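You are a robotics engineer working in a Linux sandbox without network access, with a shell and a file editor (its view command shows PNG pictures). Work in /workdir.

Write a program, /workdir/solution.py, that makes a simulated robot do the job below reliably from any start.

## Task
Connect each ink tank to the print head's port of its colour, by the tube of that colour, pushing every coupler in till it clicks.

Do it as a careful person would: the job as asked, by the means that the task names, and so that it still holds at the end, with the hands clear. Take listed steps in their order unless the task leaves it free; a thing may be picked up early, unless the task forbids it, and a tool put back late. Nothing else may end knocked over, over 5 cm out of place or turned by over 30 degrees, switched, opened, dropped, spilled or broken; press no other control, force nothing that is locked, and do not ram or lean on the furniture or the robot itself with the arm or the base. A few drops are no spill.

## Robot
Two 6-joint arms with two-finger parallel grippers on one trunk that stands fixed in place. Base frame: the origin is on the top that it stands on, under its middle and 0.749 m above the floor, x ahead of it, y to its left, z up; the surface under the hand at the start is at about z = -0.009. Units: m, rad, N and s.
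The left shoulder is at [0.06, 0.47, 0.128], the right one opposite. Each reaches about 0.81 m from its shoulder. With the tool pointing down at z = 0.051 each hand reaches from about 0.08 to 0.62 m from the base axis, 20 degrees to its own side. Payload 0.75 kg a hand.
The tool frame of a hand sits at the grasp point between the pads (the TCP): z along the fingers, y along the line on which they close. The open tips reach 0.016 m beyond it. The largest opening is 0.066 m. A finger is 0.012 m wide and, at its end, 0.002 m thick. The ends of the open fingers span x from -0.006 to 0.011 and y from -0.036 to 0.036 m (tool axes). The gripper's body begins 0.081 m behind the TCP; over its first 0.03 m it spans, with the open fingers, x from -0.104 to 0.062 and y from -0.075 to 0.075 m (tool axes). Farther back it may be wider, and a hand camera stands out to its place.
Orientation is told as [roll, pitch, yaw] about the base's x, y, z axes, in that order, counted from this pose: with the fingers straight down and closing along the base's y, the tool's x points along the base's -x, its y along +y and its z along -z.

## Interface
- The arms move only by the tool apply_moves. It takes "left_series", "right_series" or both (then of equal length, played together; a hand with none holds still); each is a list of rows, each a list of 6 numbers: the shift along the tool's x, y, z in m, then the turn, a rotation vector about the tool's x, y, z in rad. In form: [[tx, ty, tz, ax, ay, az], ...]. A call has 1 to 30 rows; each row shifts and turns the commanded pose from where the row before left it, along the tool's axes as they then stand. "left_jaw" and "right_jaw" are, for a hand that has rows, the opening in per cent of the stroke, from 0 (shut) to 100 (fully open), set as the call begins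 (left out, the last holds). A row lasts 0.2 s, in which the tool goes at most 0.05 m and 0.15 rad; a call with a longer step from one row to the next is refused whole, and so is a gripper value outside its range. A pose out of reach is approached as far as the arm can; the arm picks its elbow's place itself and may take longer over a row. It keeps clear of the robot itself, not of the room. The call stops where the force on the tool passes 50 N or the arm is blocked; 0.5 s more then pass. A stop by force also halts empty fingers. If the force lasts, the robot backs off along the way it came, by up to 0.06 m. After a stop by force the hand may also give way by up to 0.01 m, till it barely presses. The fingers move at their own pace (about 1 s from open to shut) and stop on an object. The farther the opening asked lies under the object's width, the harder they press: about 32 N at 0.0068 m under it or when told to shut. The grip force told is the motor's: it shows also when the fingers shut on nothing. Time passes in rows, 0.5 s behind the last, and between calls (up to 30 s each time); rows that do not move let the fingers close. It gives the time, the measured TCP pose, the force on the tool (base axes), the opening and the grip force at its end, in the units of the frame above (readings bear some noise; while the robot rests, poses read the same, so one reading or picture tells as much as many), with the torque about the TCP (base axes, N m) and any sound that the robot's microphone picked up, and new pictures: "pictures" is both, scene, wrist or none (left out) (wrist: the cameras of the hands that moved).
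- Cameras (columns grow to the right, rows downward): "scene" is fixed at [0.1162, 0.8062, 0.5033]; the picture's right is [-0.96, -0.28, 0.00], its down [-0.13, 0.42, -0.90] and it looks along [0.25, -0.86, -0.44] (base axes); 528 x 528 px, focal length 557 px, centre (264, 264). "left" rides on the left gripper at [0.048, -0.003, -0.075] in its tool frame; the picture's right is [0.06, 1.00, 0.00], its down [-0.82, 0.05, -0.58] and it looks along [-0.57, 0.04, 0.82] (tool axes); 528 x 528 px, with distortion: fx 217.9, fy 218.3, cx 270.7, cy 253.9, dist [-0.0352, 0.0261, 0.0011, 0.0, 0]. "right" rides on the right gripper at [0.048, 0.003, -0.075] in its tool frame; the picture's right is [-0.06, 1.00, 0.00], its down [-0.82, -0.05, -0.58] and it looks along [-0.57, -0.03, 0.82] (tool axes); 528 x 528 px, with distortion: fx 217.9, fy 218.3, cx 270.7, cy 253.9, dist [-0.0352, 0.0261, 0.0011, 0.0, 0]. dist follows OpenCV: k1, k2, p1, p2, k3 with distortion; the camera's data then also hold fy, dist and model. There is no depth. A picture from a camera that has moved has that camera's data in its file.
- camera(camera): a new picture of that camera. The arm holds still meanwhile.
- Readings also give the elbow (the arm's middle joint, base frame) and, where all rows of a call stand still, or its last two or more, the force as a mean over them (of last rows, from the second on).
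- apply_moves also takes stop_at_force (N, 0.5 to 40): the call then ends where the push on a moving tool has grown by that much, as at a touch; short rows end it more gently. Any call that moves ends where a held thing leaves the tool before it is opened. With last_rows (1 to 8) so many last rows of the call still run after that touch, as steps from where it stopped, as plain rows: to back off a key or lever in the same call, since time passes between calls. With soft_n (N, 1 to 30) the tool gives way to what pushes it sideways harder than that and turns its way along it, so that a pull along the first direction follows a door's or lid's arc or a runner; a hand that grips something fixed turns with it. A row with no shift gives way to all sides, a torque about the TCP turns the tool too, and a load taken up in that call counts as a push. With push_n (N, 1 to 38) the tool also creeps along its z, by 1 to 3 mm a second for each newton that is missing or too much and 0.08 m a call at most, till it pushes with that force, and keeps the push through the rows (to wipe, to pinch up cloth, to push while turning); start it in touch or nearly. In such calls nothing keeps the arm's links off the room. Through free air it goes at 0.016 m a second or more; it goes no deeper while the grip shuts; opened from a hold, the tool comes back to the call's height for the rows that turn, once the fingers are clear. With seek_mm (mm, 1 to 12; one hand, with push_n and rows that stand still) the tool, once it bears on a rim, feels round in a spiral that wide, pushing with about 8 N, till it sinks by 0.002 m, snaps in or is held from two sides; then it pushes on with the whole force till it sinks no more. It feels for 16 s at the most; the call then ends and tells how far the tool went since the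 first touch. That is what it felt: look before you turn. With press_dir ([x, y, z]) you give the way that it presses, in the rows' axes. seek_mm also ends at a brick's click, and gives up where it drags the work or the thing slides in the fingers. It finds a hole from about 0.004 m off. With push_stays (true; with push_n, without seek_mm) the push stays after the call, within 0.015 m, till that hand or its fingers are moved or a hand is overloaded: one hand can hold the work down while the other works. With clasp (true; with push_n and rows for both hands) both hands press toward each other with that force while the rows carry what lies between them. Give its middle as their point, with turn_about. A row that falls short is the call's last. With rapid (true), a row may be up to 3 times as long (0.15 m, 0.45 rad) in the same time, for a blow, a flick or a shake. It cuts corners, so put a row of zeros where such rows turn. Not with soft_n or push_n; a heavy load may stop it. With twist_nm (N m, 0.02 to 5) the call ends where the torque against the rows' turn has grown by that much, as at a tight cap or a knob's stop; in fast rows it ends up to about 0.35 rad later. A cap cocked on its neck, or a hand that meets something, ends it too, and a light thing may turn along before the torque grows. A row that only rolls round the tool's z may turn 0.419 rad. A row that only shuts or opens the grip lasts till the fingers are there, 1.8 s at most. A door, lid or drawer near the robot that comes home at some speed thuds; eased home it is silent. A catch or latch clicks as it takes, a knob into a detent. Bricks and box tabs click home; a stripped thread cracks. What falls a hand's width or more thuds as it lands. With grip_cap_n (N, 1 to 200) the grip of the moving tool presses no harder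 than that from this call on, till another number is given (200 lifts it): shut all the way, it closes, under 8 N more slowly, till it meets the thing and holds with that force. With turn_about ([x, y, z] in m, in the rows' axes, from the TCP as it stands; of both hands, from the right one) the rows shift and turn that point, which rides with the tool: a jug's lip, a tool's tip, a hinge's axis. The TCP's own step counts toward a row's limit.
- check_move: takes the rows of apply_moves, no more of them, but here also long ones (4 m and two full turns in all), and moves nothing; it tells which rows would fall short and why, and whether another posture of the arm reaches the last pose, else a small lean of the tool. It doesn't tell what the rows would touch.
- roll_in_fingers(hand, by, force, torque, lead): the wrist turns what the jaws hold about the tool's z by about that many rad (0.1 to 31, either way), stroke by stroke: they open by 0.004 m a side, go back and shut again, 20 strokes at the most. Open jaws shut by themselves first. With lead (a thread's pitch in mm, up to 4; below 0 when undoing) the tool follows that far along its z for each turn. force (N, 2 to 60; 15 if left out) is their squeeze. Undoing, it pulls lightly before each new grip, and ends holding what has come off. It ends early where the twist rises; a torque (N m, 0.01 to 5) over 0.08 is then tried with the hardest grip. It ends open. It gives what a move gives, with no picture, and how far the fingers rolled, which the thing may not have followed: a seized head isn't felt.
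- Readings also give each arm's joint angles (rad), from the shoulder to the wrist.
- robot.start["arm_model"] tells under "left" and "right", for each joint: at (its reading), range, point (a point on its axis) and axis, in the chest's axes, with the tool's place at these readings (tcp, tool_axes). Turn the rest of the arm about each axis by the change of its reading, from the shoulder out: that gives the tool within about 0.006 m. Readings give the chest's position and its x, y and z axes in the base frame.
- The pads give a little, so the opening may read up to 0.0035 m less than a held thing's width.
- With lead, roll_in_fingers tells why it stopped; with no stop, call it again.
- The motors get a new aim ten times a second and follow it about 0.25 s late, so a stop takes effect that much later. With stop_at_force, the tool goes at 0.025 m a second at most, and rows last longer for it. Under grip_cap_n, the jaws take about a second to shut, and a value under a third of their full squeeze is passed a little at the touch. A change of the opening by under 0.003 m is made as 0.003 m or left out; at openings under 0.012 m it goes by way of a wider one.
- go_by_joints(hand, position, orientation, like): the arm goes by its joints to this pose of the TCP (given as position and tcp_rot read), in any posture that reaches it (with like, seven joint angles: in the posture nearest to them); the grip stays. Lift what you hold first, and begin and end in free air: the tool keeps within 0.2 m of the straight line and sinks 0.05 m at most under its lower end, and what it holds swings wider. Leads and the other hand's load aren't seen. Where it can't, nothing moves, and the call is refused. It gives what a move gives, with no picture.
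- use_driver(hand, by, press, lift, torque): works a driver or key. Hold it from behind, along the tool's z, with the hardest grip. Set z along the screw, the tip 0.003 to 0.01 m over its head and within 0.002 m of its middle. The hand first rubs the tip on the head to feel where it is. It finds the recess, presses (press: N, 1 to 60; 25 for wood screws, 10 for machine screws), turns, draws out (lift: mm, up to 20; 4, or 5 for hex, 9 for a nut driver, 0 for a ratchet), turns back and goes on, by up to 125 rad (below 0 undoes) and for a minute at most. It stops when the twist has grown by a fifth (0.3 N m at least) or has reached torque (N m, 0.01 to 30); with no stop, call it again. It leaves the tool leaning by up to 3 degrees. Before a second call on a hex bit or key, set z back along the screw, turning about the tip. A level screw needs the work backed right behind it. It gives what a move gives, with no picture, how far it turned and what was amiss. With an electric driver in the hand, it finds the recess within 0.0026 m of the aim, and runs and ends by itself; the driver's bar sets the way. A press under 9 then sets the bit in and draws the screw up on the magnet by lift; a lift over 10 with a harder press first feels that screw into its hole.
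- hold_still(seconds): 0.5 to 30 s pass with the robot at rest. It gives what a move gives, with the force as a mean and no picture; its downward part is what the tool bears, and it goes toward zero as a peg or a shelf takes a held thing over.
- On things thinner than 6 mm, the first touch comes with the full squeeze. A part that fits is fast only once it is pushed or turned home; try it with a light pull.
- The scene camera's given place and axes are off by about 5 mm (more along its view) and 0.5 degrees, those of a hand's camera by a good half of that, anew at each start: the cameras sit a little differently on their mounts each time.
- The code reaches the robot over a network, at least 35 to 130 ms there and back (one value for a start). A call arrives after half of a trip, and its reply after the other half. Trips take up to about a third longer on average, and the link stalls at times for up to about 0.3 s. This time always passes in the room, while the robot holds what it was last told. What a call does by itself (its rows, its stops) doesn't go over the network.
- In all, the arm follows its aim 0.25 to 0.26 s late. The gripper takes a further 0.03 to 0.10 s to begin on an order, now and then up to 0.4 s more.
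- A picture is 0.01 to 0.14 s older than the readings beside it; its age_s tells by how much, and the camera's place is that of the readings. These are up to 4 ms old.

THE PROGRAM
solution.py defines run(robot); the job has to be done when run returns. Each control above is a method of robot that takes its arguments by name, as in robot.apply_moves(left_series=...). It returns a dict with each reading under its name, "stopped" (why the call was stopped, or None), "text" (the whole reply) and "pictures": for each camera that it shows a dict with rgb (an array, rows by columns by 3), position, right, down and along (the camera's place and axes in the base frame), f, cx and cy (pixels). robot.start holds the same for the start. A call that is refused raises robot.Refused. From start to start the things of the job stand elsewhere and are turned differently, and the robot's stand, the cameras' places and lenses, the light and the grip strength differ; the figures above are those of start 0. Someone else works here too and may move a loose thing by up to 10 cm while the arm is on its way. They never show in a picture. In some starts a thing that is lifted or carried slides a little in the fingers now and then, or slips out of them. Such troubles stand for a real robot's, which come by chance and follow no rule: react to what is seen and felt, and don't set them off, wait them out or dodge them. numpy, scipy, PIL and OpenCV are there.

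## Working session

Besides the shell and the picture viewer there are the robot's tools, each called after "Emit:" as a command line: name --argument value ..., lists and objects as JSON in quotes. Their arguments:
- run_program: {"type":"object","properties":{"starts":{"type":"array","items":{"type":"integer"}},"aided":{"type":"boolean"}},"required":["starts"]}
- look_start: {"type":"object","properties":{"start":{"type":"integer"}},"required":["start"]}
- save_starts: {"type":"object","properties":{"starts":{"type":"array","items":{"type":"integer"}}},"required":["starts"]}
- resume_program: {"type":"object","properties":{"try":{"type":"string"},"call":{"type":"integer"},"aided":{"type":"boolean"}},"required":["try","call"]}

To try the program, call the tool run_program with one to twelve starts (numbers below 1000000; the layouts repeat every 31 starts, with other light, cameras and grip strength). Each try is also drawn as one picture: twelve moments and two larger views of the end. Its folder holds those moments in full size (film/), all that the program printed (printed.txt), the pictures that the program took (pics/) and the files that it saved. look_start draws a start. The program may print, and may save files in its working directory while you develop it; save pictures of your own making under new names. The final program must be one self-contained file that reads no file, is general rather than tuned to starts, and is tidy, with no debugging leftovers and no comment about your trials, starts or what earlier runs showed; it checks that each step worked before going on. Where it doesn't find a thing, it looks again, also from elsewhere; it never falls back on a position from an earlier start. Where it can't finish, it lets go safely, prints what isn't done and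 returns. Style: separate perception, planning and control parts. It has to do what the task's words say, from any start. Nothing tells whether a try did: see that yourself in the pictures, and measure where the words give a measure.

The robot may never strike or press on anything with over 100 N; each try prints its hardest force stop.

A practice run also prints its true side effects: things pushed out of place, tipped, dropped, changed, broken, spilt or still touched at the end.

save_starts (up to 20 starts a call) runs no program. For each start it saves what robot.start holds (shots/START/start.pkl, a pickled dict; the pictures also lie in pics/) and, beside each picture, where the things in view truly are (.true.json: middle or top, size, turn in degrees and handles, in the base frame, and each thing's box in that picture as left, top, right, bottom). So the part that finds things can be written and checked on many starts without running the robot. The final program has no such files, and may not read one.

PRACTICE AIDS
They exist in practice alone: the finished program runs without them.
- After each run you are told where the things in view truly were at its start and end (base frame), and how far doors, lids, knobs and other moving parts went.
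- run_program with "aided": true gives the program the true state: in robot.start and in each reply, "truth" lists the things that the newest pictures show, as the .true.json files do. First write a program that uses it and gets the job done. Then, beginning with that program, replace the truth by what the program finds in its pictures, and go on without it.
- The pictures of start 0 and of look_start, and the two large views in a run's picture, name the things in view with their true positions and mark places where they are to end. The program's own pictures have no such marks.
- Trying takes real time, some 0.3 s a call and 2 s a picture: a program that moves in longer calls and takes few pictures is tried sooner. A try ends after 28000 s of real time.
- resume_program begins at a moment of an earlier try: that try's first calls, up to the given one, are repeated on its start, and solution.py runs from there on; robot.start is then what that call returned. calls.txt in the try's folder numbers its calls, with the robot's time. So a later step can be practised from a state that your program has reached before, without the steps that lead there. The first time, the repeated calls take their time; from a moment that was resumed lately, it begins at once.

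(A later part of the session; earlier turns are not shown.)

View /workdir/view/scenes0.png

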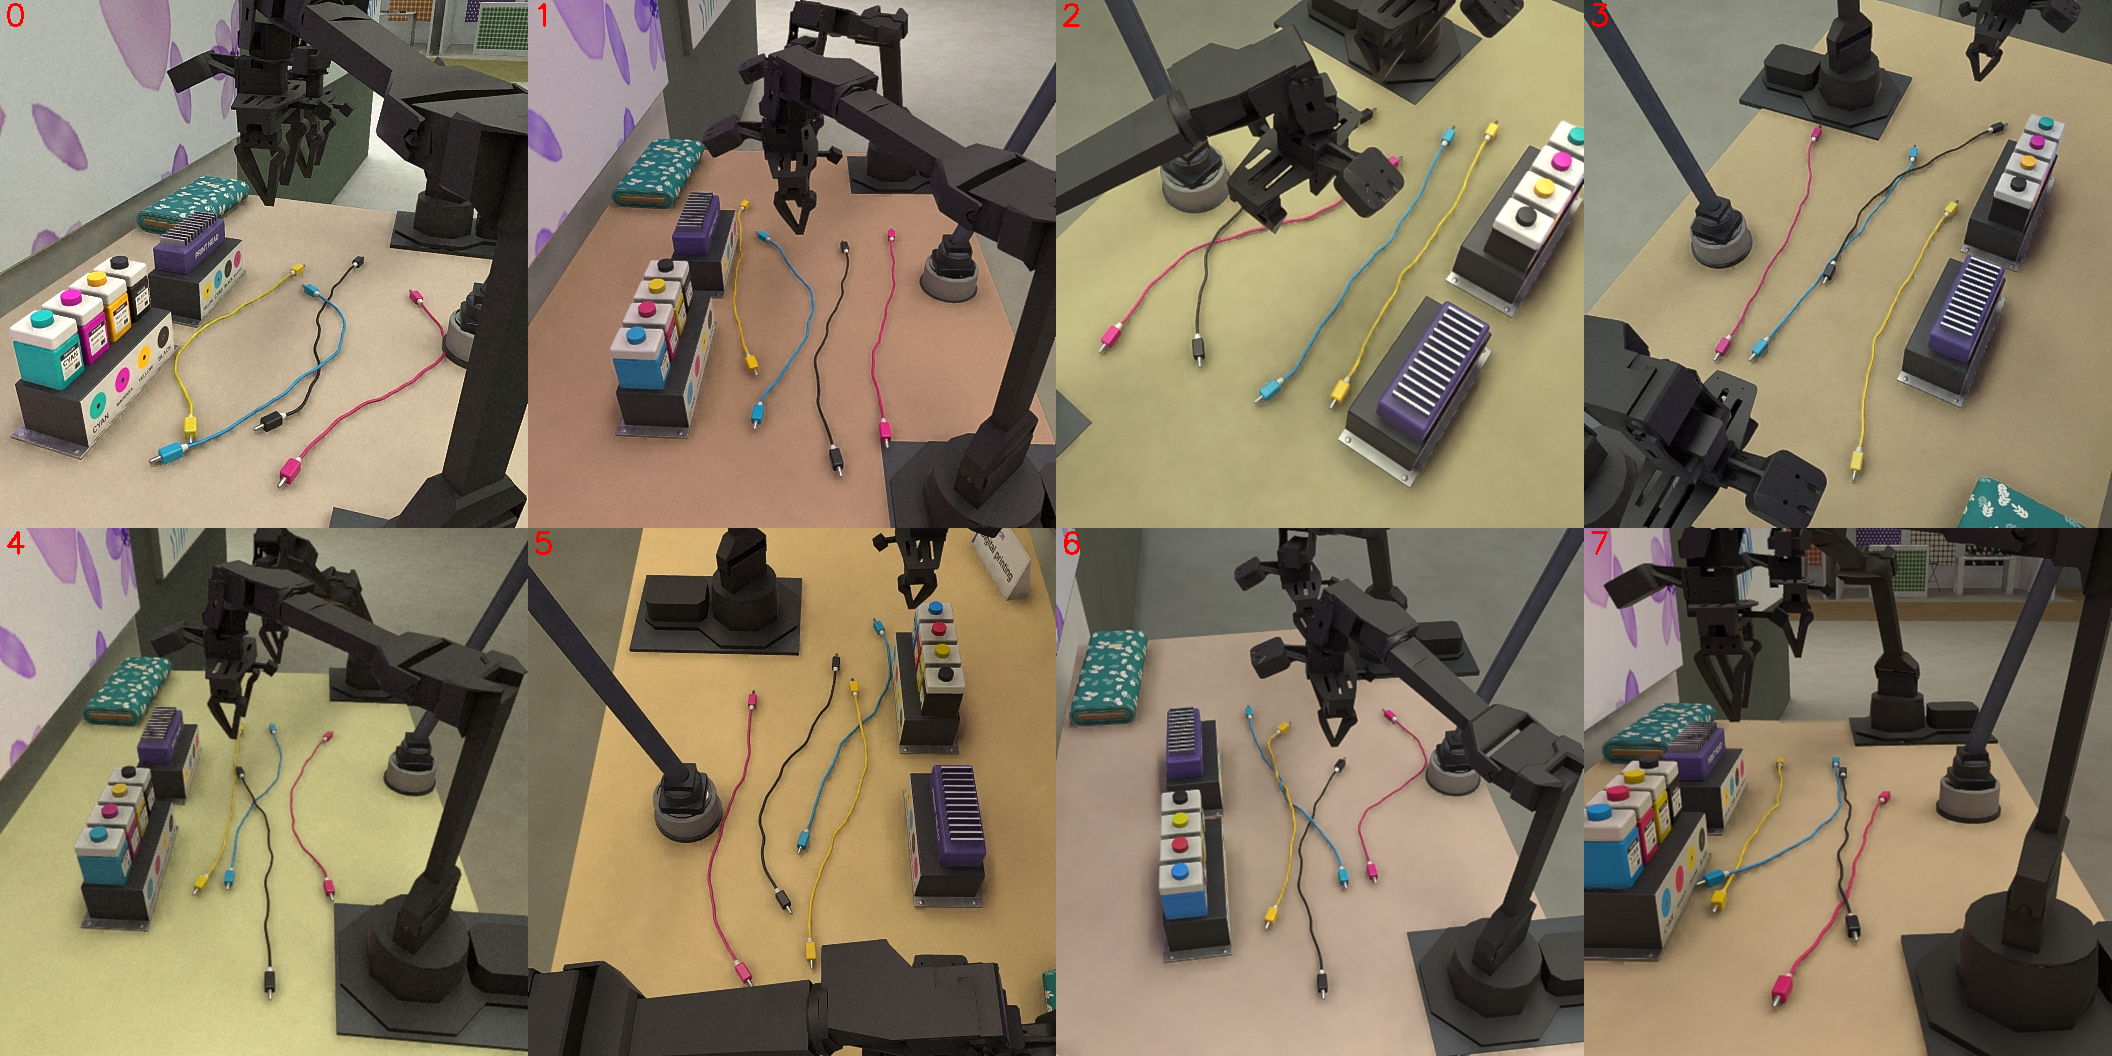

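View /workdir/view/scenes1.png

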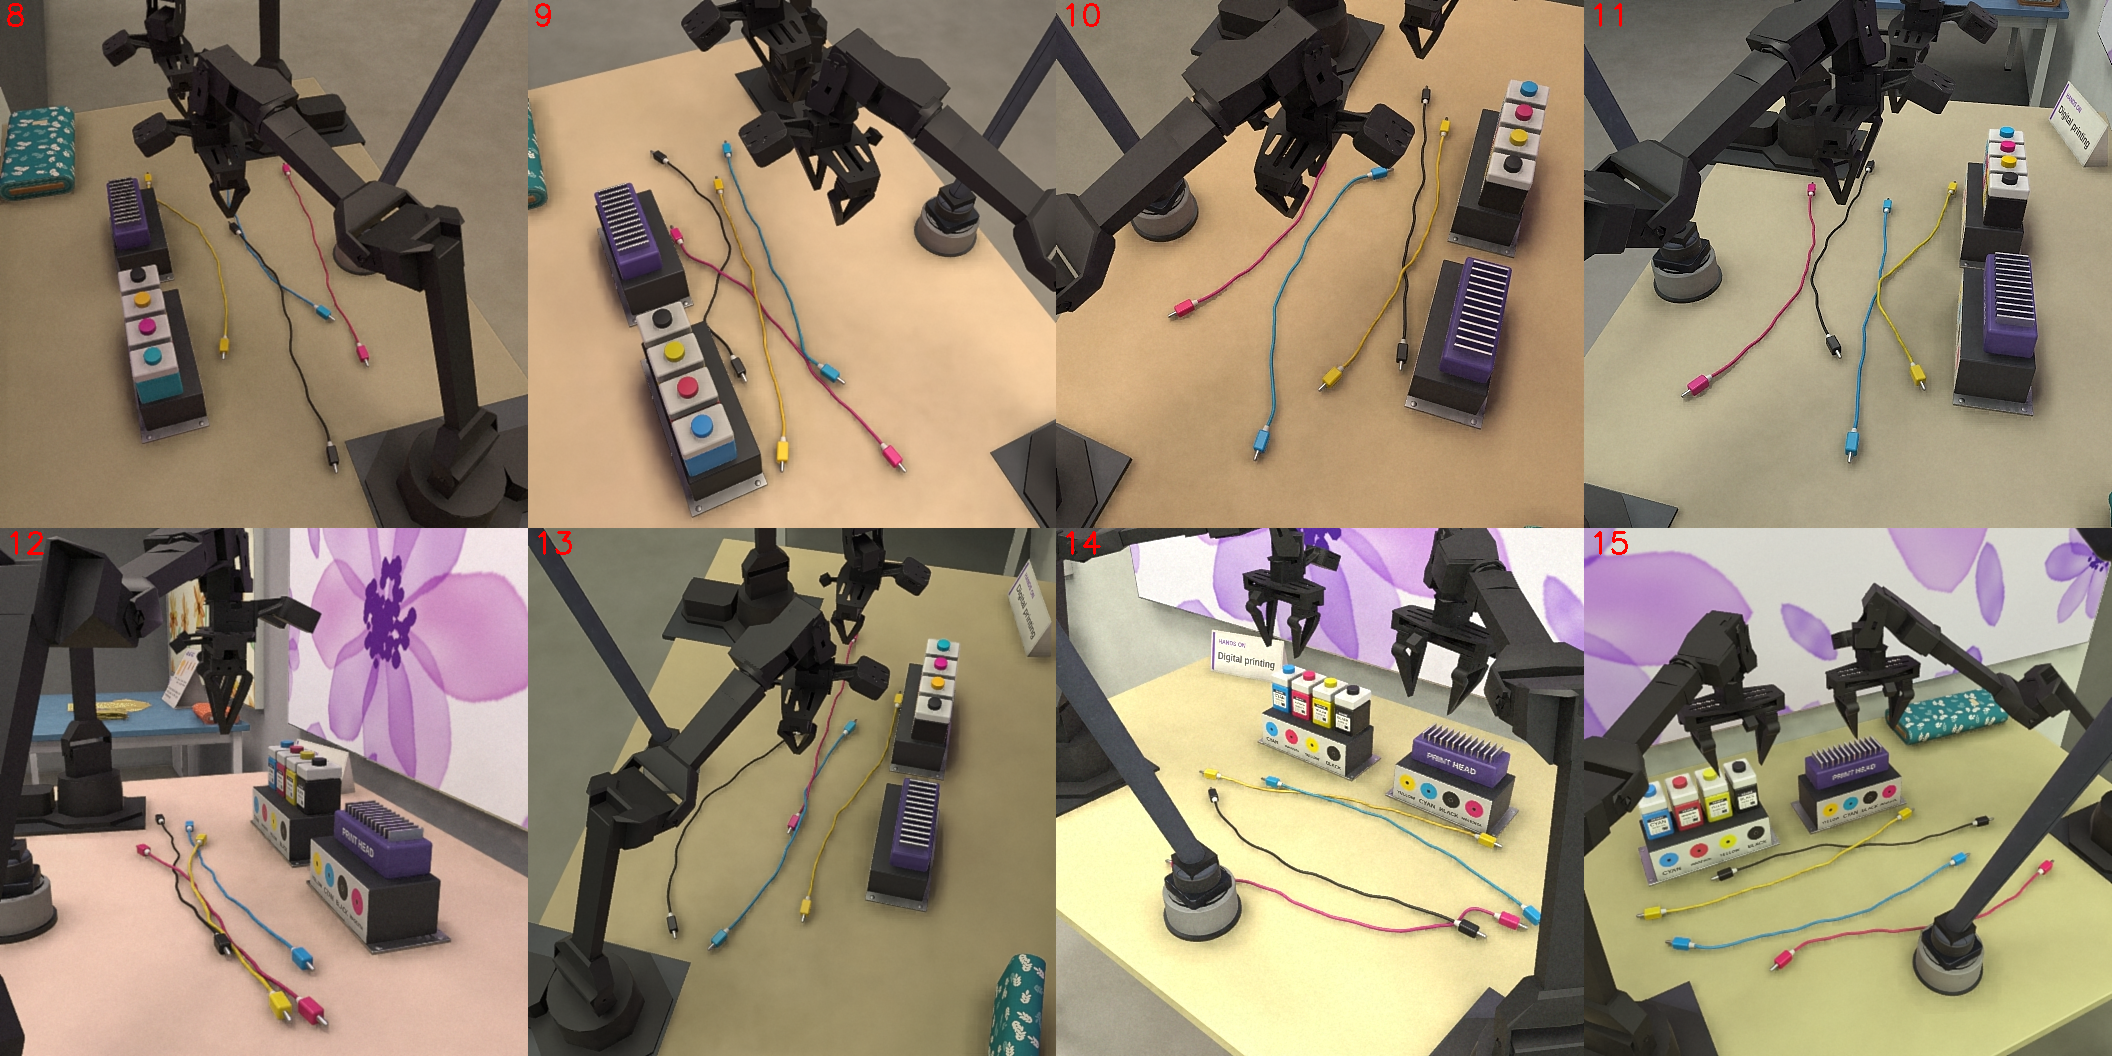

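View /workdir/view/scenes2.png

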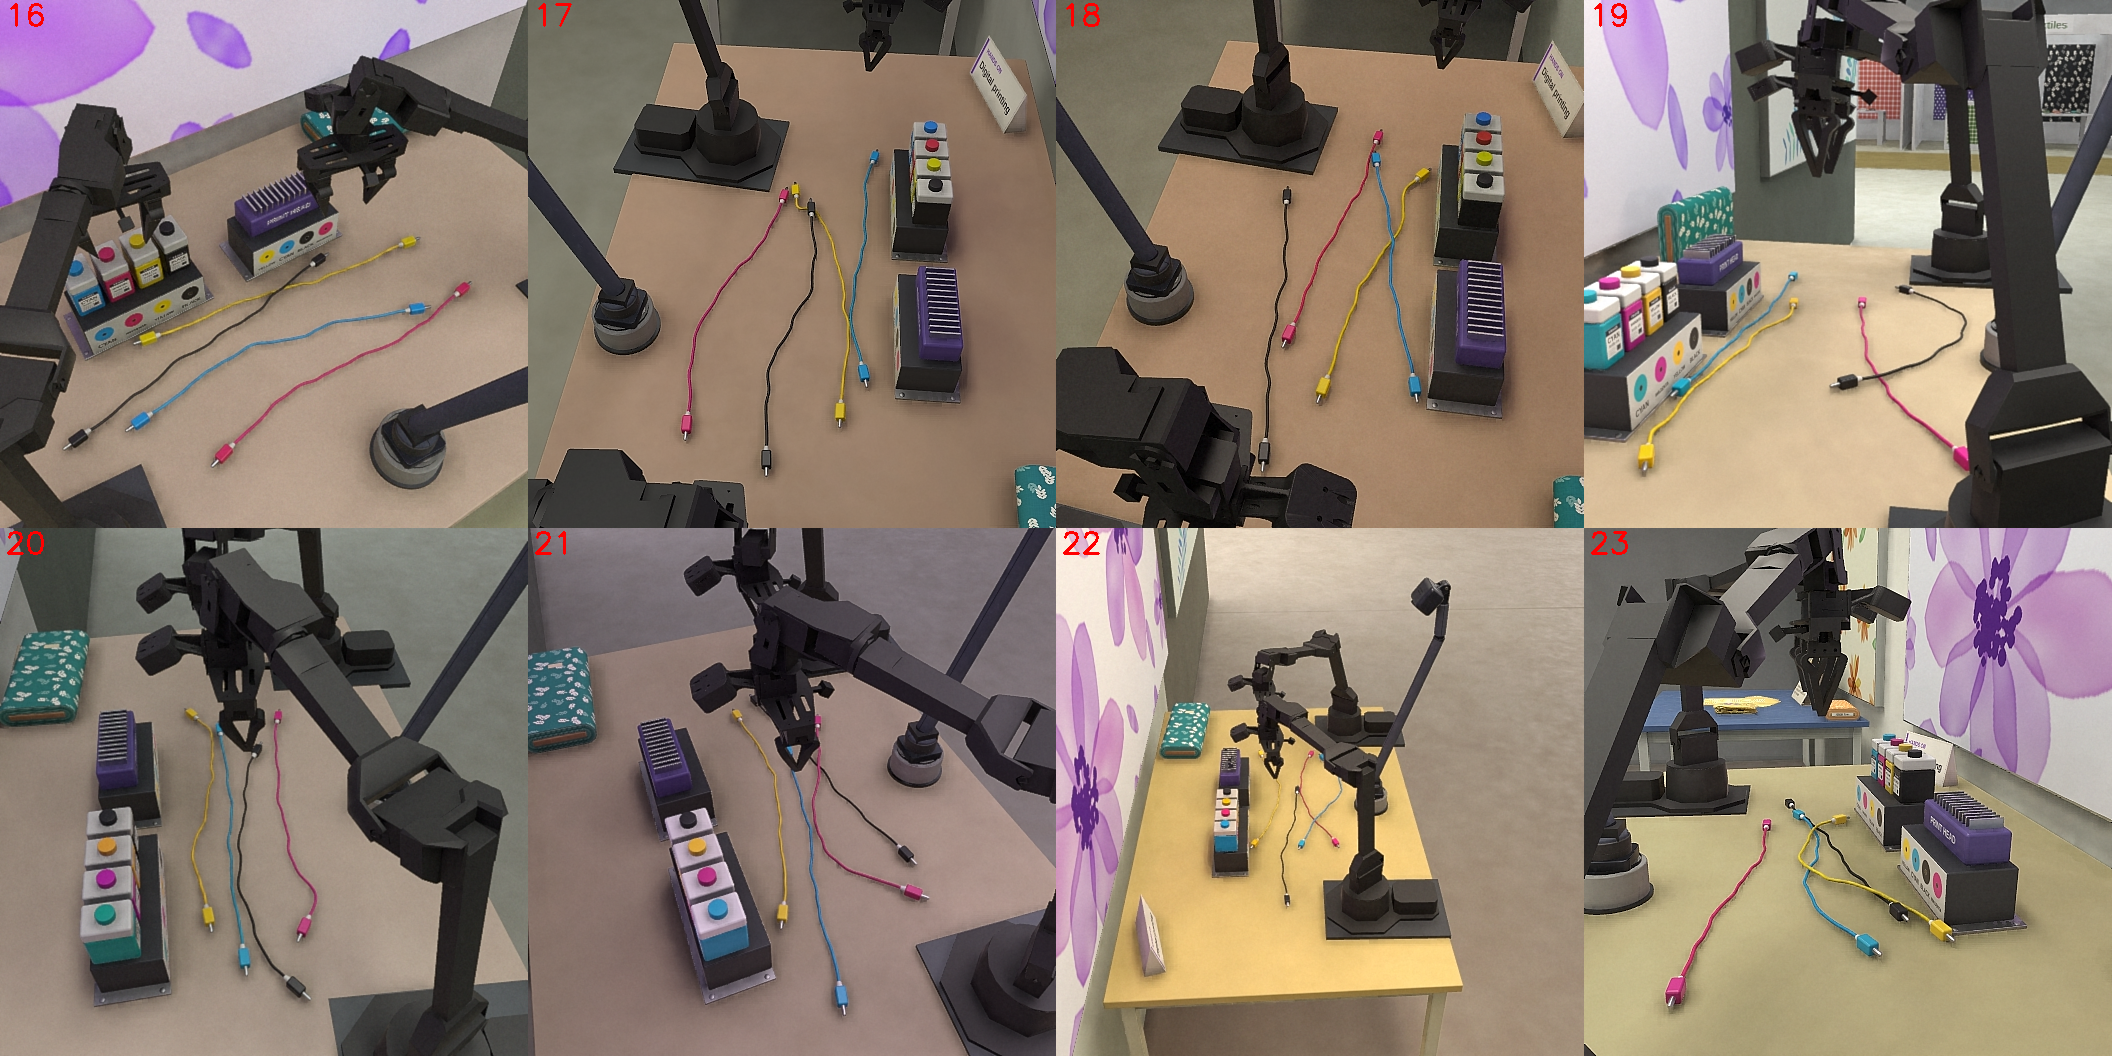

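View /workdir/view/scenes3.png

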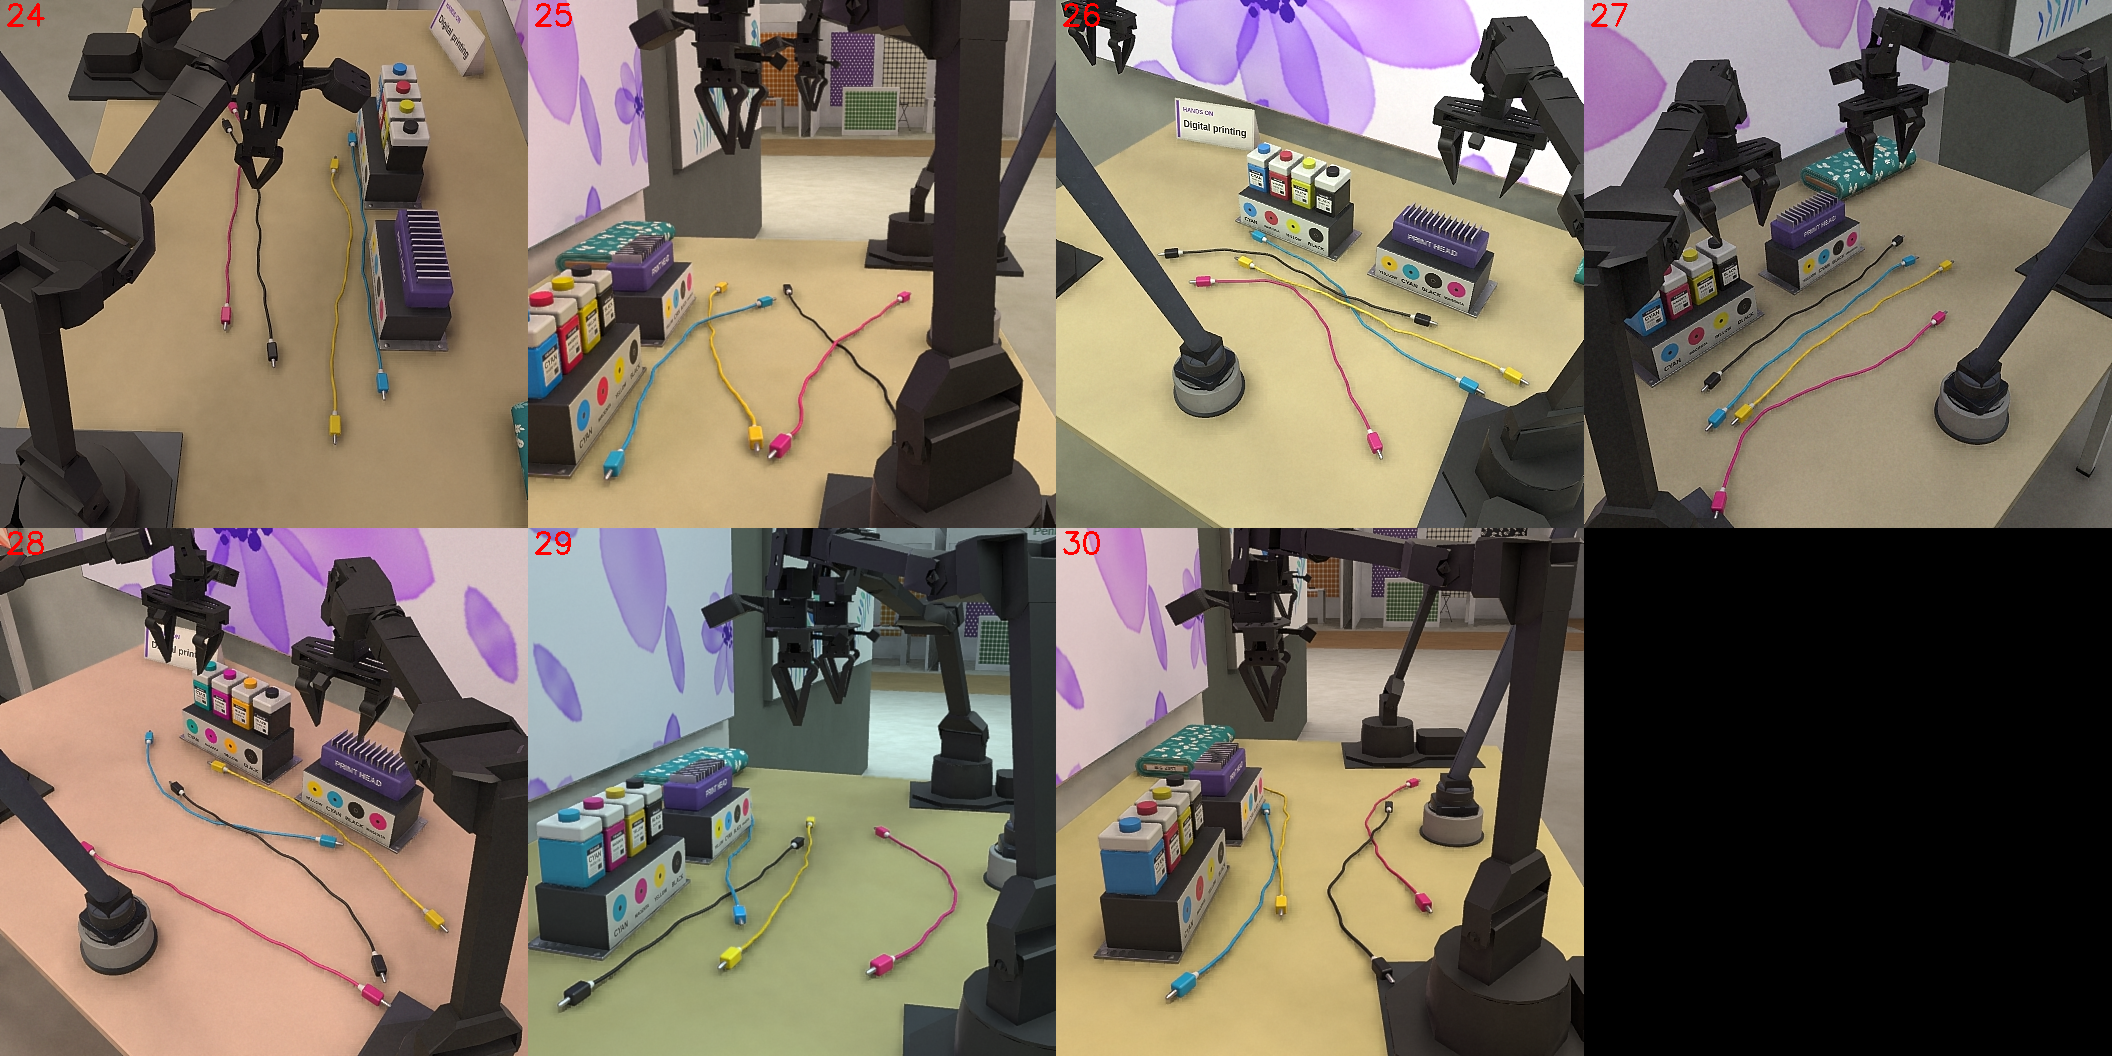

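```bash
cd /workdir; cat > dev/truth.py <<'E'
import json,pickle,numpy as np
def truth(s):
    out={}
    for c in ['scene','left','right']:
        for t in json.load(open(f'/workdir/shots/{s}/pics/000_{c}.true.json'))['things']:
            out[(t['name'],tuple(t['centre']))]=t
    return list(out.values())
if __name__=='__main__':
  names=set()
  for s in range(31):
    T=truth(s)
    d=pickle.load(open(f'shots/{s}/start.pkl','rb'))
    cs=sorted([t for t in T if 'coupler' in t['name']],key=lambda t:(t['name'],-t['centre'][1]))
    names|={t['name'] for t in T}
    print(s,cs[0]['size'],cs[0]['foot_top_z'][0],' '.join('%s(%d,%d,%d)'%(t['name'][0],t['centre'][0]*1000,t['centre'][1]*1000,t['yaw']) for t in cs))
  print(names)
E
python dev/truth.py
```

```text
0 [0.016, 0.016, 0.049] -0.009 b(271,253,-66) b(223,-259,65) c(374,341,8) c(294,-111,-38) m(226,328,-125) m(103,-140,148) y(365,295,36) y(336,-188,81)
1 [0.015, 0.015, 0.048] -0.001 b(231,401,107) b(196,-117,-147) c(345,328,82) c(373,-155,-55) m(161,355,85) m(91,-166,92) y(361,228,-140) y(425,-290,79)
2 [0.016, 0.016, 0.049] -0.002 b(120,284,94) b(206,-205,34) c(254,336,96) c(318,-187,46) m(216,227,-39) m(99,-269,122) y(303,392,88) y(392,-130,98)
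3 [0.016, 0.016, 0.049] -0.007 b(388,489,77) b(208,9,-88) c(249,348,-80) c(163,-172,38) m(44,327,57) m(107,-193,97) y(363,236,66) y(378,-287,105)
4 [0.015, 0.015, 0.048] -0.007 b(259,517,95) b(368,7,-68) c(344,327,91) c(311,-187,116) m(175,335,76) m(173,-164,66) y(391,344,46) y(390,-181,54)
5 [0.015, 0.015, 0.046] -0.008 b(238,339,127) b(162,-154,-120) c(321,439,-133) c(187,-51,-13) m(88,240,76) m(111,-267,-127) y(271,277,-83) y(204,-234,-90)
6 [0.016, 0.016, 0.049] -0.003 b(315,448,81) b(220,-57,55) c(255,242,-101) c(398,-256,129) m(203,236,147) m(92,-211,174) y(386,312,81) y(326,-192,-71)
7 [0.016, 0.016, 0.049] -0.008 b(222,346,-86) b(205,-182,89) c(404,220,-145) c(215,-242,83) m(302,451,-150) m(137,-51,32) y(388,277,83) y(330,-246,95)
8 [0.015, 0.015, 0.047] -0.003 b(195,384,5) b(228,-135,-71) c(119,127,117) c(177,-372,30) m(85,228,69) m(67,-299,92) y(310,153,61) y(382,-346,41)
9 [0.016, 0.016, 0.048] -0.002 b(435,98,-32) b(401,-391,-149) c(314,165,-65) c(274,-355,27) m(295,314,75) m(436,-190,-86) y(432,244,40) y(325,-271,92)
10 [0.015, 0.015, 0.048] -0.01 b(307,424,97) b(442,-87,117) c(295,216,-74) c(314,-279,-7) m(119,-145,50) y(364,360,128) y(363,-160,39)
11 [0.015, 0.015, 0.047] -0.005 b(209,422,80) b(274,-85,157) c(274,287,84) c(339,-237,90) m(117,305,90) m(114,-202,54) y(386,381,136) y(400,-109,52)
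12 [0.016, 0.016, 0.049] -0.008 b(196,404,103) b(263,-118,126) c(251,349,74) c(350,-168,98) m(165,231,-64) m(336,-267,101) y(268,266,-107) y(307,-253,99)
13 [0.015, 0.015, 0.047] -0.001 b(226,165,34) b(119,-312,-115) c(312,191,160) c(199,-317,-2) m(264,462,80) m(260,-66,91) y(392,290,87) y(323,-228,97)
14 [0.015, 0.015, 0.047] -0.006 b(182,214,-6) b(231,-295,-82) c(284,169,-75) c(313,-347,58) m(31,103,163) m(282,-328,-74) y(221,272,-87) y(413,-214,81)
15 [0.016, 0.016, 0.049] -0.002 b(348,244,107) b(234,-265,92) c(238,356,-43) c(172,-157,97) m(128,226,-120) m(77,-284,100) y(322,381,64) y(330,-141,-67)
16 [0.015, 0.015, 0.048] -0.005 b(248,438,-9) b(383,-73,-76) c(231,343,89) c(205,-171,138) m(123,249,98) m(203,-269,110) y(368,279,106) y(341,-249,83)
17 [0.015, 0.015, 0.046] -0.004 b(258,326,135) b(280,-192,119) c(363,500,78) c(403,-20,108) m(200,353,5) m(150,-160,115) y(220,370,14) y(376,-96,-175)
18 [0.016, 0.016, 0.05] -0.009 b(137,287,103) b(251,-231,106) c(279,432,79) c(437,-73,157) m(271,502,71) m(228,-26,89) y(377,408,-68) y(304,-108,103)
19 [0.015, 0.015, 0.047] -0.009 b(240,112,-147) b(176,-310,-176) c(450,159,74) c(410,-367,82) m(91,274,96) m(250,-221,87) y(425,316,-71) y(374,-197,-91)
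20 [0.016, 0.016, 0.049] -0.001 b(210,347,-5) b(223,-159,-162) c(282,297,81) c(297,-232,86) m(188,254,-44) m(169,-261,100) y(333,222,-6) y(358,-288,-59)
21 [0.016, 0.016, 0.049] -0.006 b(110,203,105) b(260,-304,110) c(306,410,68) c(235,-114,78) m(130,278,155) m(145,-191,-104) y(351,257,57) y(313,-261,108)
22 [0.015, 0.015, 0.047] -0.01 b(268,439,97) b(237,-85,87) c(228,201,-79) m(123,195,102) m(186,-308,60) y(368,195,47) y(366,-310,90)
23 [0.015, 0.015, 0.048] -0.004 b(255,409,143) b(385,-103,106) c(271,329,81) c(332,-181,123) m(210,271,77) m(125,-249,87) y(351,289,-145) y(426,-157,-69)
24 [0.015, 0.015, 0.047] -0.009 b(187,276,-65) b(290,-237,102) c(438,244,75) c(450,-284,84) m(194,338,-161) m(215,-175,23) y(400,169,-44) y(379,-350,112)
25 [0.015, 0.015, 0.047] -0.009 b(98,296,24) b(303,-183,106) c(385,383,27) c(329,-110,-128) m(224,324,4) m(86,-175,89) y(252,314,-45) y(428,-174,-48)
26 [0.015, 0.015, 0.048] -0.004 b(232,250,158) b(280,-251,-68) c(355,126,77) c(177,-362,88) m(192,148,137) m(17,-270,51) y(274,107,78) y(226,-418,99)
27 [0.015, 0.015, 0.046] -0.005 b(318,250,73) b(399,-269,113) c(248,286,75) c(330,-230,25) m(127,360,85) m(173,-134,115) y(229,252,97) y(268,-269,-18)
28 [0.016, 0.016, 0.049] -0.008 b(307,176,-95) b(185,-324,12) c(398,340,11) c(357,-135,104) m(94,186,71) m(141,-340,90) y(407,158,78) y(308,-353,-134)
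29 [0.015, 0.015, 0.048] -0.003 b(502,414,64) b(353,-92,75) c(381,204,-70) m(196,299,39) m(215,-176,137) y(365,314,62) y(349,-210,80)
30 [0.015, 0.015, 0.047] -0.002 b(160,385,120) b(96,-110,-114) c(380,409,33) c(329,-102,90) m(89,242,91) m(29,-244,22) y(282,247,100) y(370,-249,59)
{'leaf print fabric bolt', 'table sign', 'yellow ink tube', 'magenta coupler', 'black ink tube', 'black coupler', 'yellow coupler', 'magenta ink tube', 'cyan ink tube', 'cyan coupler'}
```

```bash
cd /workdir; cat > dev/camerr.py <<'E'
import json,pickle,numpy as np,cv2
from scipy.optimize import least_squares
from scipy.spatial.transform import Rotation as Ro
def proj(p,R,t,P):
    X=(P-t)@R
    K=np.array([[p['f'],0,p['cx']],[0,p.get('fy',p['f']),p['cy']],[0,0,1]])
    return cv2.projectPoints(X,np.zeros(3),np.zeros(3),K,np.array(p.get('dist',np.zeros(5)),float))[0][:,0]
np.set_printoptions(precision=1,suppress=True,linewidth=200)
for s in range(14):
    d=pickle.load(open(f'shots/{s}/start.pkl','rb'))
    for c in ['left','right','scene']:
        p=d['pictures'][c]
        T=[t for t in json.load(open(f'shots/{s}/pics/000_{c}.true.json'))['things'] if 'coupler' in t['name'] and min(t['box'])>1 and max(t['box'])<526]
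        if len(T)<5: continue
        P=np.array([t['centre'] for t in T]);uv=np.array([[(t['box'][0]+t['box'][2])/2,(t['box'][1]+t['box'][3])/2] for t in T])
        R=np.array([p['right'],p['down'],p['along']]).T
        f=lambda x:np.r_[(proj(p,Ro.from_rotvec(x[:3]).as_matrix()@R,p['position']+x[3:],P)-uv).ravel(),x[3:]/0.015]
        r=least_squares(f,np.zeros(6),loss='soft_l1')
        print(s,c,len(T),'rot',np.degrees(r.x[:3]),'t',r.x[3:]*1000,'res0 %.1f res %.1f'%(np.abs(f(np.zeros(6))).mean(),np.abs(r.fun).mean()),p['f'],p['cx'],p['cy'],d.get(c+'_position'))
E
python dev/camerr.py
```

```text
Traceback (most recent call last):
  File "/workdir/dev/camerr.py", line 13, in <module>
    T=[t for t in json.load(open(f'shots/{s}/pics/000_{c}.true.json'))['things'] if 'coupler' in t['name'] and min(t['box'])>1 and max(t['box'])<526]
                                                                                                                   ~^^^^^^^
KeyError: 'box'
```

```bash
cd /workdir; sed -i "s/if 'coupler' in t\['name'\] and min/if 'coupler' in t['name'] and 'box' in t and min/" dev/camerr.py; python dev/camerr.py; cat shots/3/pics/000_left.true.json
```

```text
0 left 6 rot [-1.7  0.3  0.3] t [ 2.6 -8.1  6.4] res0 6.3 res 0.4 217.9 270.7 253.9 [0.2826, 0.2149, 0.3109]
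0 right 5 rot [ 1.2 -1.   0. ] t [ 4.4 -1.5 -2.2] res0 5.5 res 0.5 217.9 270.7 253.9 [0.2877, -0.0391, 0.2679]
0 scene 8 rot [-0.2 -0.  -0.3] t [  4.5 -10.5   0.9] res0 3.5 res 0.3 557.0 264.0 264.0 None
1 left 6 rot [-3.7  1.8 -0.2] t [-4.1  0.3  0.2] res0 17.5 res 0.2 217.9 270.7 253.9 [0.296, 0.1946, 0.274]
1 scene 8 rot [-0.  -0.6 -0.2] t [1.4 0.6 0.1] res0 1.6 res 0.2 548.1 264.0 264.0 None
2 left 7 rot [-2.1  1.5  1.5] t [-0.9  5.9  3.4] res0 6.1 res 0.3 217.9 270.7 253.9 [0.2569, 0.1356, 0.3161]
2 scene 8 rot [ 0.1 -0.5 -0.2] t [ 5.8 -3.4 -0.5] res0 6.0 res 0.6 681.7 264.0 264.0 None
3 scene 8 rot [ 0.6 -0.3 -0.2] t [-2.  -2.2  6.7] res0 5.0 res 0.2 654.2 264.0 264.0 None
4 right 6 rot [ 0.6 -0.5 -0.4] t [-16.1  -0.7   6.2] res0 6.2 res 1.0 217.9 270.7 253.9 [0.2897, -0.0258, 0.2643]
4 scene 8 rot [ 0.6  0.  -0.1] t [-2.3  1.2  1.6] res0 3.0 res 0.1 512.9 264.0 264.0 None
5 scene 8 rot [ 0.2 -0.   0.3] t [ 1.   8.8 -6.3] res0 2.5 res 0.3 702.0 264.0 264.0 None
6 left 5 rot [-0.3 -3.7  1.5] t [-4.2 -9.8 -7.4] res0 9.5 res 0.2 217.9 270.7 253.9 [0.278, 0.22, 0.321]
6 scene 8 rot [ 0.  -0.1 -0.1] t [ 0.9 -4.  -3.8] res0 0.6 res 0.3 725.3 264.0 264.0 None
7 right 5 rot [ 0.5 -1.9  1.4] t [-2.2  1.2  1.8] res0 6.5 res 0.4 217.9 270.7 253.9 [0.2856, -0.0516, 0.2687]
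7 scene 8 rot [ 0.1 -0.1 -0.1] t [-6.   4.   1.4] res0 2.4 res 0.2 626.0 264.0 264.0 None
8 scene 7 rot [ 0.2 -0.3  0.2] t [2.3 5.5 2.9] res0 3.4 res 0.2 552.2 264.0 264.0 None
9 left 6 rot [ 0.8 -5.9 -2.1] t [-16.6  -6.9  -4.6] res0 7.9 res 0.3 217.9 270.7 253.9 [0.2822, 0.0691, 0.2732]
9 right 5 rot [ 1.5  3.8 -0.4] t [ -5.2 -10.3   9.3] res0 8.5 res 0.5 217.9 270.7 253.9 [0.262, -0.1251, 0.3116]
9 scene 8 rot [0.2 0.1 0.2] t [-6.   7.1  3.2] res0 3.8 res 0.3 628.3 264.0 264.0 None
10 scene 7 rot [0.4 0.4 0.1] t [-6.2 -0.   0.2] res0 5.7 res 0.2 645.8 264.0 264.0 None
11 left 5 rot [1.  2.7 2.4] t [ 5.6 -0.4  4.6] res0 7.9 res 0.6 217.9 270.7 253.9 [0.3028, 0.1842, 0.2686]
11 scene 8 rot [-0.3 -0.2  0.2] t [ 1.3 -6.  10.7] res0 1.2 res 0.2 591.4 264.0 264.0 None
12 right 5 rot [ 3.3  0.4 -0.1] t [-1.7  9.6  1.7] res0 11.6 res 0.2 217.9 270.7 253.9 [0.2844, -0.0596, 0.2674]
12 scene 8 rot [ 0.5 -0.1  0.1] t [2.6 6.5 3.3] res0 4.5 res 0.2 615.8 264.0 264.0 None
13 left 5 rot [-1.6  1.2 -1.4] t [10.   1.2 -2. ] res0 5.3 res 0.4 217.9 270.7 253.9 [0.3033, 0.1846, 0.2725]
13 right 6 rot [-2.2 -0.9  4. ] t [ 1.2 -6.2  2.5] res0 8.9 res 0.3 217.9 270.7 253.9 [0.2773, -0.0863, 0.294]
13 scene 6 rot [-0.2  0.2 -0.1] t [-1.8  1.1 -6. ] res0 2.2 res 0.2 725.3 264.0 264.0 None
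{"time_s": 0.0, "things": [{"name": "magenta ink tube", "centre": [0.092, 0.07, -0.003], "corners": [[0.046, 0.305, 0.001], [0.108, -0.171, 0.001], [0.108, -0.171, 0.001], [0.046, 0.305, 0.001]], "top_z": 0.001}, {"name": "magenta coupler", "centre": [0.044, 0.327, 0.001], "size": [0.016, 0.016, 0.049], "yaw": 57.0, "tilt": 90, "foot_top_z": [-0.007, 0.009]}, {"name": "magenta coupler", "centre": [0.107, -0.193, 0.001], "size": [0.016, 0.016, 0.049], "yaw": 97.0, "tilt": 90, "foot_top_z": [-0.007, 0.009]}, {"name": "black ink tube", "centre": [0.26, 0.262, -0.002], "corners": [[0.207, 0.032, 0.002], [0.207, 0.032, 0.002], [0.373, 0.472, 0.001], [0.373, 0.472, 0.001]], "top_z": 0.002, "box": [148, -25, 375, 159]}, {"name": "black coupler", "centre": [0.388, 0.489, 0.001], "size": [0.016, 0.016, 0.049], "yaw": 77.0, "tilt": 90, "foot_top_z": [-0.007, 0.009], "box": [368, 157, 389, 182]}, {"name": "black coupler", "centre": [0.208, 0.009, 0.002], "size": [0.016, 0.016, 0.049], "yaw": -88.0, "tilt": 88, "foot_top_z": [-0.007, 0.01]}, {"name": "cyan ink tube", "centre": [0.212, 0.088, -0.003], "corners": [[0.167, -0.15, 0.001], [0.167, -0.15, 0.001], [0.253, 0.326, 0.001], [0.253, 0.326, 0.001]], "top_z": 0.001, "box": [49, -37, 278, 48]}, {"name": "cyan coupler", "centre": [0.249, 0.348, 0.001], "size": [0.016, 0.016, 0.049], "yaw": -80.0, "tilt": 89, "foot_top_z": [-0.007, 0.01], "box": [277, 26, 320, 52]}, {"name": "cyan coupler", "centre": [0.163, -0.172, 0.001], "size": [0.016, 0.016, 0.049], "yaw": 38.0, "tilt": 90, "foot_top_z": [-0.007, 0.009]}, {"name": "yellow ink tube", "centre": [0.345, -0.027, -0.003], "corners": [[0.358, 0.214, 0.001], [0.374, -0.264, 0.001], [0.374, -0.264, 0.001], [0.358, 0.214, 0.001]], "top_z": 0.001, "box": [-11, 101, 194, 140]}, {"name": "yellow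 coupler", "centre": [0.363, 0.236, 0.001], "size": [0.016, 0.016, 0.049], "yaw": 66.0, "tilt": 90, "foot_top_z": [-0.007, 0.009], "box": [193, 135, 229, 152]}, {"name": "yellow coupler", "centre": [0.378, -0.287, 0.001], "size": [0.016, 0.016, 0.049], "yaw": 105.0, "tilt": 90, "foot_top_z": [-0.007, 0.009]}, {"name": "leaf print fabric bolt", "centre": [0.608, -0.408, 0.017], "size": [0.157, 0.307, 0.047], "yaw": -7.0, "tilt": 0, "foot_top_z": [-0.007, 0.04]}]}
```

```bash
cd /workdir; cat > dev/lib0.py <<'E'
import numpy as np, cv2, pickle, time
from scipy.spatial.transform import Rotation as Rot
np.set_printoptions(precision=4,suppress=True,linewidth=200)
R0=np.diag([-1.,1.,-1.])
def ori(yaw=0,tilt=0,roll=0): return Rot.from_euler('xyz',[roll,-tilt,yaw]).as_matrix()@R0
LOG=[]
class Arm:
    def __init__(s,robot,side):
        s.robot=robot;s.side=side;s.read(robot.start);s.cp=s.p.copy();s.cR=s.R.copy()
    def read(s,r):
        s.last=r
        s.p=np.array(r[s.side+'_position']);s.R=Rot.from_euler('xyz',r[s.side+'_tcp_rot']).as_matrix()@R0
    def go(s,p,R=None,jaw=None,step=0.03,tag='',still=0,**kw):
        R=s.cR if R is None else R;p=np.array(p,float)
        rv=Rot.from_matrix(s.cR.T@R).as_rotvec()
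        n=int(max(1,np.ceil(np.linalg.norm(p-s.cp)/step),np.ceil(np.linalg.norm(rv)/0.12)))
        rows=[]
        for i in range(n):
            Ri=s.cR@Rot.from_rotvec(rv*i/n).as_matrix()
            rows.append([float(v) for v in np.r_[Ri.T@(p-s.cp)/n,rv/n]])
        rows+=[[0.]*6]*still
        a={s.side+'_series':rows}
        if jaw is not None:a[s.side+'_jaw']=jaw
        t=time.time()
        r=s.robot.apply_moves(**a,**kw)
        s.cp=p;s.cR=R;s.read(r);LOG.append((tag,r))
        print(tag,s.side,'t',r['t'],'cmd',p,'err',(s.p-p)*1000,'rot',np.degrees(Rot.from_matrix(s.R@R.T).as_rotvec()).round(2),'F',r[s.side+'_wrist_force'],'gap',r[s.side+'_finger_gap'],r['stopped'],'%.1fs'%(time.time()-t))
        return r
E
cat > dev/m1.py <<'E'
def run(robot):
    L=Arm(robot,'left');Rr=Arm(robot,'right')
    print(robot.start.get('truth'))
    d=np.radians
    r=L.go([0.30,0.22,0.12],ori(0,d(30)),pictures='wrist');print(r['text'],r.keys())
    L.go([0.38,0.22,0.05],ori(0,d(30)),pictures='both')
    Rr.go([0.30,-0.06,0.12],ori(0,d(30)),pictures='wrist')
    Rr.go([0.36,-0.06,0.05],ori(0,d(30)),pictures='both',jaw=24)
    for ax in range(3):
        for sg in (1,1,1,1,1,1,-1,-1,-1,-1,-1,-1):
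            L.go(L.cp+np.eye(3)[ax]*0.001*sg,tag='small')
    L.go([0.365,0.295,0.08],ori(d(110),d(25)),pictures='both',jaw=60)
    L.go([0.365,0.295,0.03],ori(d(110),d(25)),pictures='both')
    r=robot.check_move(left_series=[[0,0,0,0,1.0,0]]);print(r)
    pickle.dump(LOG,open('log.pkl','wb'))
E
cat dev/lib0.py dev/m1.py > solution.py
```

```text
(no output)
```

Emit:
run_program --starts '[0]' --aided true

```text
start 0: the program ran to its end; ended at 39 s after 43 calls; force stops 0; side effects: none; picture: runs/003_start0/film.png
truly, at the start (base frame, m): magenta ink tube middle [0.116, 0.096, -0.006]; magenta coupler middle [0.226, 0.328, -0.001], turned -125.0 degrees; magenta coupler middle [0.103, -0.14, -0.001], turned 148.0 degrees; black ink tube middle [0.247, 0.001, -0.006]; black coupler middle [0.271, 0.253, -0.001], turned -66.0 degrees; black coupler middle [0.223, -0.259, -0.001], turned 65.0 degrees; cyan ink tube middle [0.26, 0.114, -0.004]; cyan coupler middle [0.374, 0.341, -0.001], turned 8.0 degrees; cyan coupler middle [0.294, -0.111, -0.001], turned -38.0 degrees; yellow ink tube middle [0.407, 0.057, -0.006]; yellow coupler middle [0.365, 0.295, -0.001], turned 36.0 degrees; yellow coupler middle [0.336, -0.188, -0.001], turned 81.0 degrees
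truly, at the end (base frame, m): magenta ink tube middle [0.116, 0.096, -0.006]; magenta coupler middle [0.226, 0.328, -0.001], turned -125.0 degrees; black ink tube middle [0.247, 0.001, -0.006]; black coupler middle [0.271, 0.253, -0.001], turned -66.0 degrees; black coupler middle [0.223, -0.259, -0.001], turned 65.0 degrees; cyan ink tube middle [0.26, 0.114, -0.004]; cyan coupler middle [0.374, 0.341, -0.001], turned 8.0 degrees; cyan coupler middle [0.294, -0.111, -0.001], turned -38.0 degrees; yellow ink tube middle [0.407, 0.057, -0.006]; yellow coupler middle [0.365, 0.295, -0.001], turned 36.0 degrees; yellow coupler middle [0.336, -0.188, -0.001], turned 81.0 degrees
md [0.38  0.22  0.052] err [-1.7  3.2 -3.9] rot [0.7  0.61 0.28] F [-1.7, 1.9, -0.4] gap 0.0659 None 0.4s
small left t 33.4 cmd [0.38  0.22  0.051] err [-1.1  2.4 -2.8] rot [0.35 0.38 0.37] F [-1.0, 1.0, -0.5] gap 0.0659 None 0.4s
small left t 34.4 cmd [0.38 0.22 0.05] err [-0.9  2.1 -1.6] rot [0.35 0.32 0.37] F [-2.2, 2.8, 0.4] gap 0.0659 None 0.7s
 left t 38.4 cmd [0.365 0.295 0.08 ] err [-1.9 -0.1  1.3] rot [-0.2  -0.18 -0.56] F [-5.7, 4.5, -0.8] gap 0.04 None 2.8s
 left t 39.4 cmd [0.365 0.295 0.03 ] err [ 0.3 -2.6  7. ] rot [-0.63 -0.51  0.  ] F [2.1, -1.2, 2.7] gap 0.04 None 1.2s
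{'stopped': None, 'text': 'every row is in reach', 'every row is in reach': '', 'truth': [{'name': 'magenta ink tube', 'centre': [0.116, 0.096, -0.006], 'corners': [[0.092, -0.12, -0.001], [0.092, -0.12, -0.001], [0.22, 0.306, -0.001], [0.22, 0.306, -0.001]], 'top_z': -0.001}, {'name': 'magenta coupler', 'centre': [0.226, 0.328, -0.001], 'size': [0.016, 0.016, 0.049], 'yaw': -125.0, 'tilt': 90, 'foot_top_z': [-0.009, 0.007]}, {'name': 'black ink tube', 'centre': [0.247, 0.001, -0.006], 'corners': [[0.256, 0.236, -0.001], [0.229, -0.237, -0.001], [0.229, -0.237, -0.001], [0.256, 0.236, -0.001]], 'top_z': -0.001}, {'name': 'black coupler', 'centre': [0.271, 0.253, -0.001], 'size': [0.016, 0.016, 0.049], 'yaw': -66.0, 'tilt': 90, 'foot_top_z': [-0.009, 0.007]}, {'name': 'black coupler', 'centre': [0.223, -0.259, -0.001], 'size': [0.016, 0.016, 0.049], 'yaw': 65.0, 'tilt': 90, 'foot_top_z': [-0.009, 0.007]}, {'name': 'cyan ink tube', 'centre': [0.26, 0.114, -0.004], 'corners': [[0.23, -0.054, -0.005], [0.276, -0.097, -0.001], [0.359, 0.324, -0.001], [0.359, 0.324, -0.001]], 'top_z': -0.001}, {'name': 'cyan coupler', 'centre': [0.374, 0.341, -0.001], 'size': [0.016, 0.016, 0.049], 'yaw': 8.0, 'tilt': 90, 'foot_top_z': [-0.009, 0.007]}, {'name': 'cyan coupler', 'centre': [0.294, -0.111, -0.001], 'size': [0.016, 0.016, 0.049], 'yaw': -38.0, 'tilt': 89, 'foot_top_z': [-0.009, 0.008]}, {'name': 'yellow ink tube', 'centre': [0.407, 0.057, -0.006], 'corners': [[0.374, 0.274, -0.001], [0.344, -0.167, -0.001], [0.344, -0.167, -0.001], [0.374, 0.274, -0.001]], 'top_z': -0.001}, {'name': 'yellow coupler', 'centre': [0.365, 0.295, -0.001], 'size': [0.016, 0.016, 0.049], 'yaw': 36.0, 'tilt': 90, 'foot_top_z': [-0.009, 0.007]}, {'name': 'yellow coupler', 'centre': [0.336, -0.188, -0.001],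 'size': [0.016, 0.016, 0.049], 'yaw': 81.0, 'tilt': 90, 'foot_top_z': [-0.009, 0.007]}], 'pictures': {}}
```

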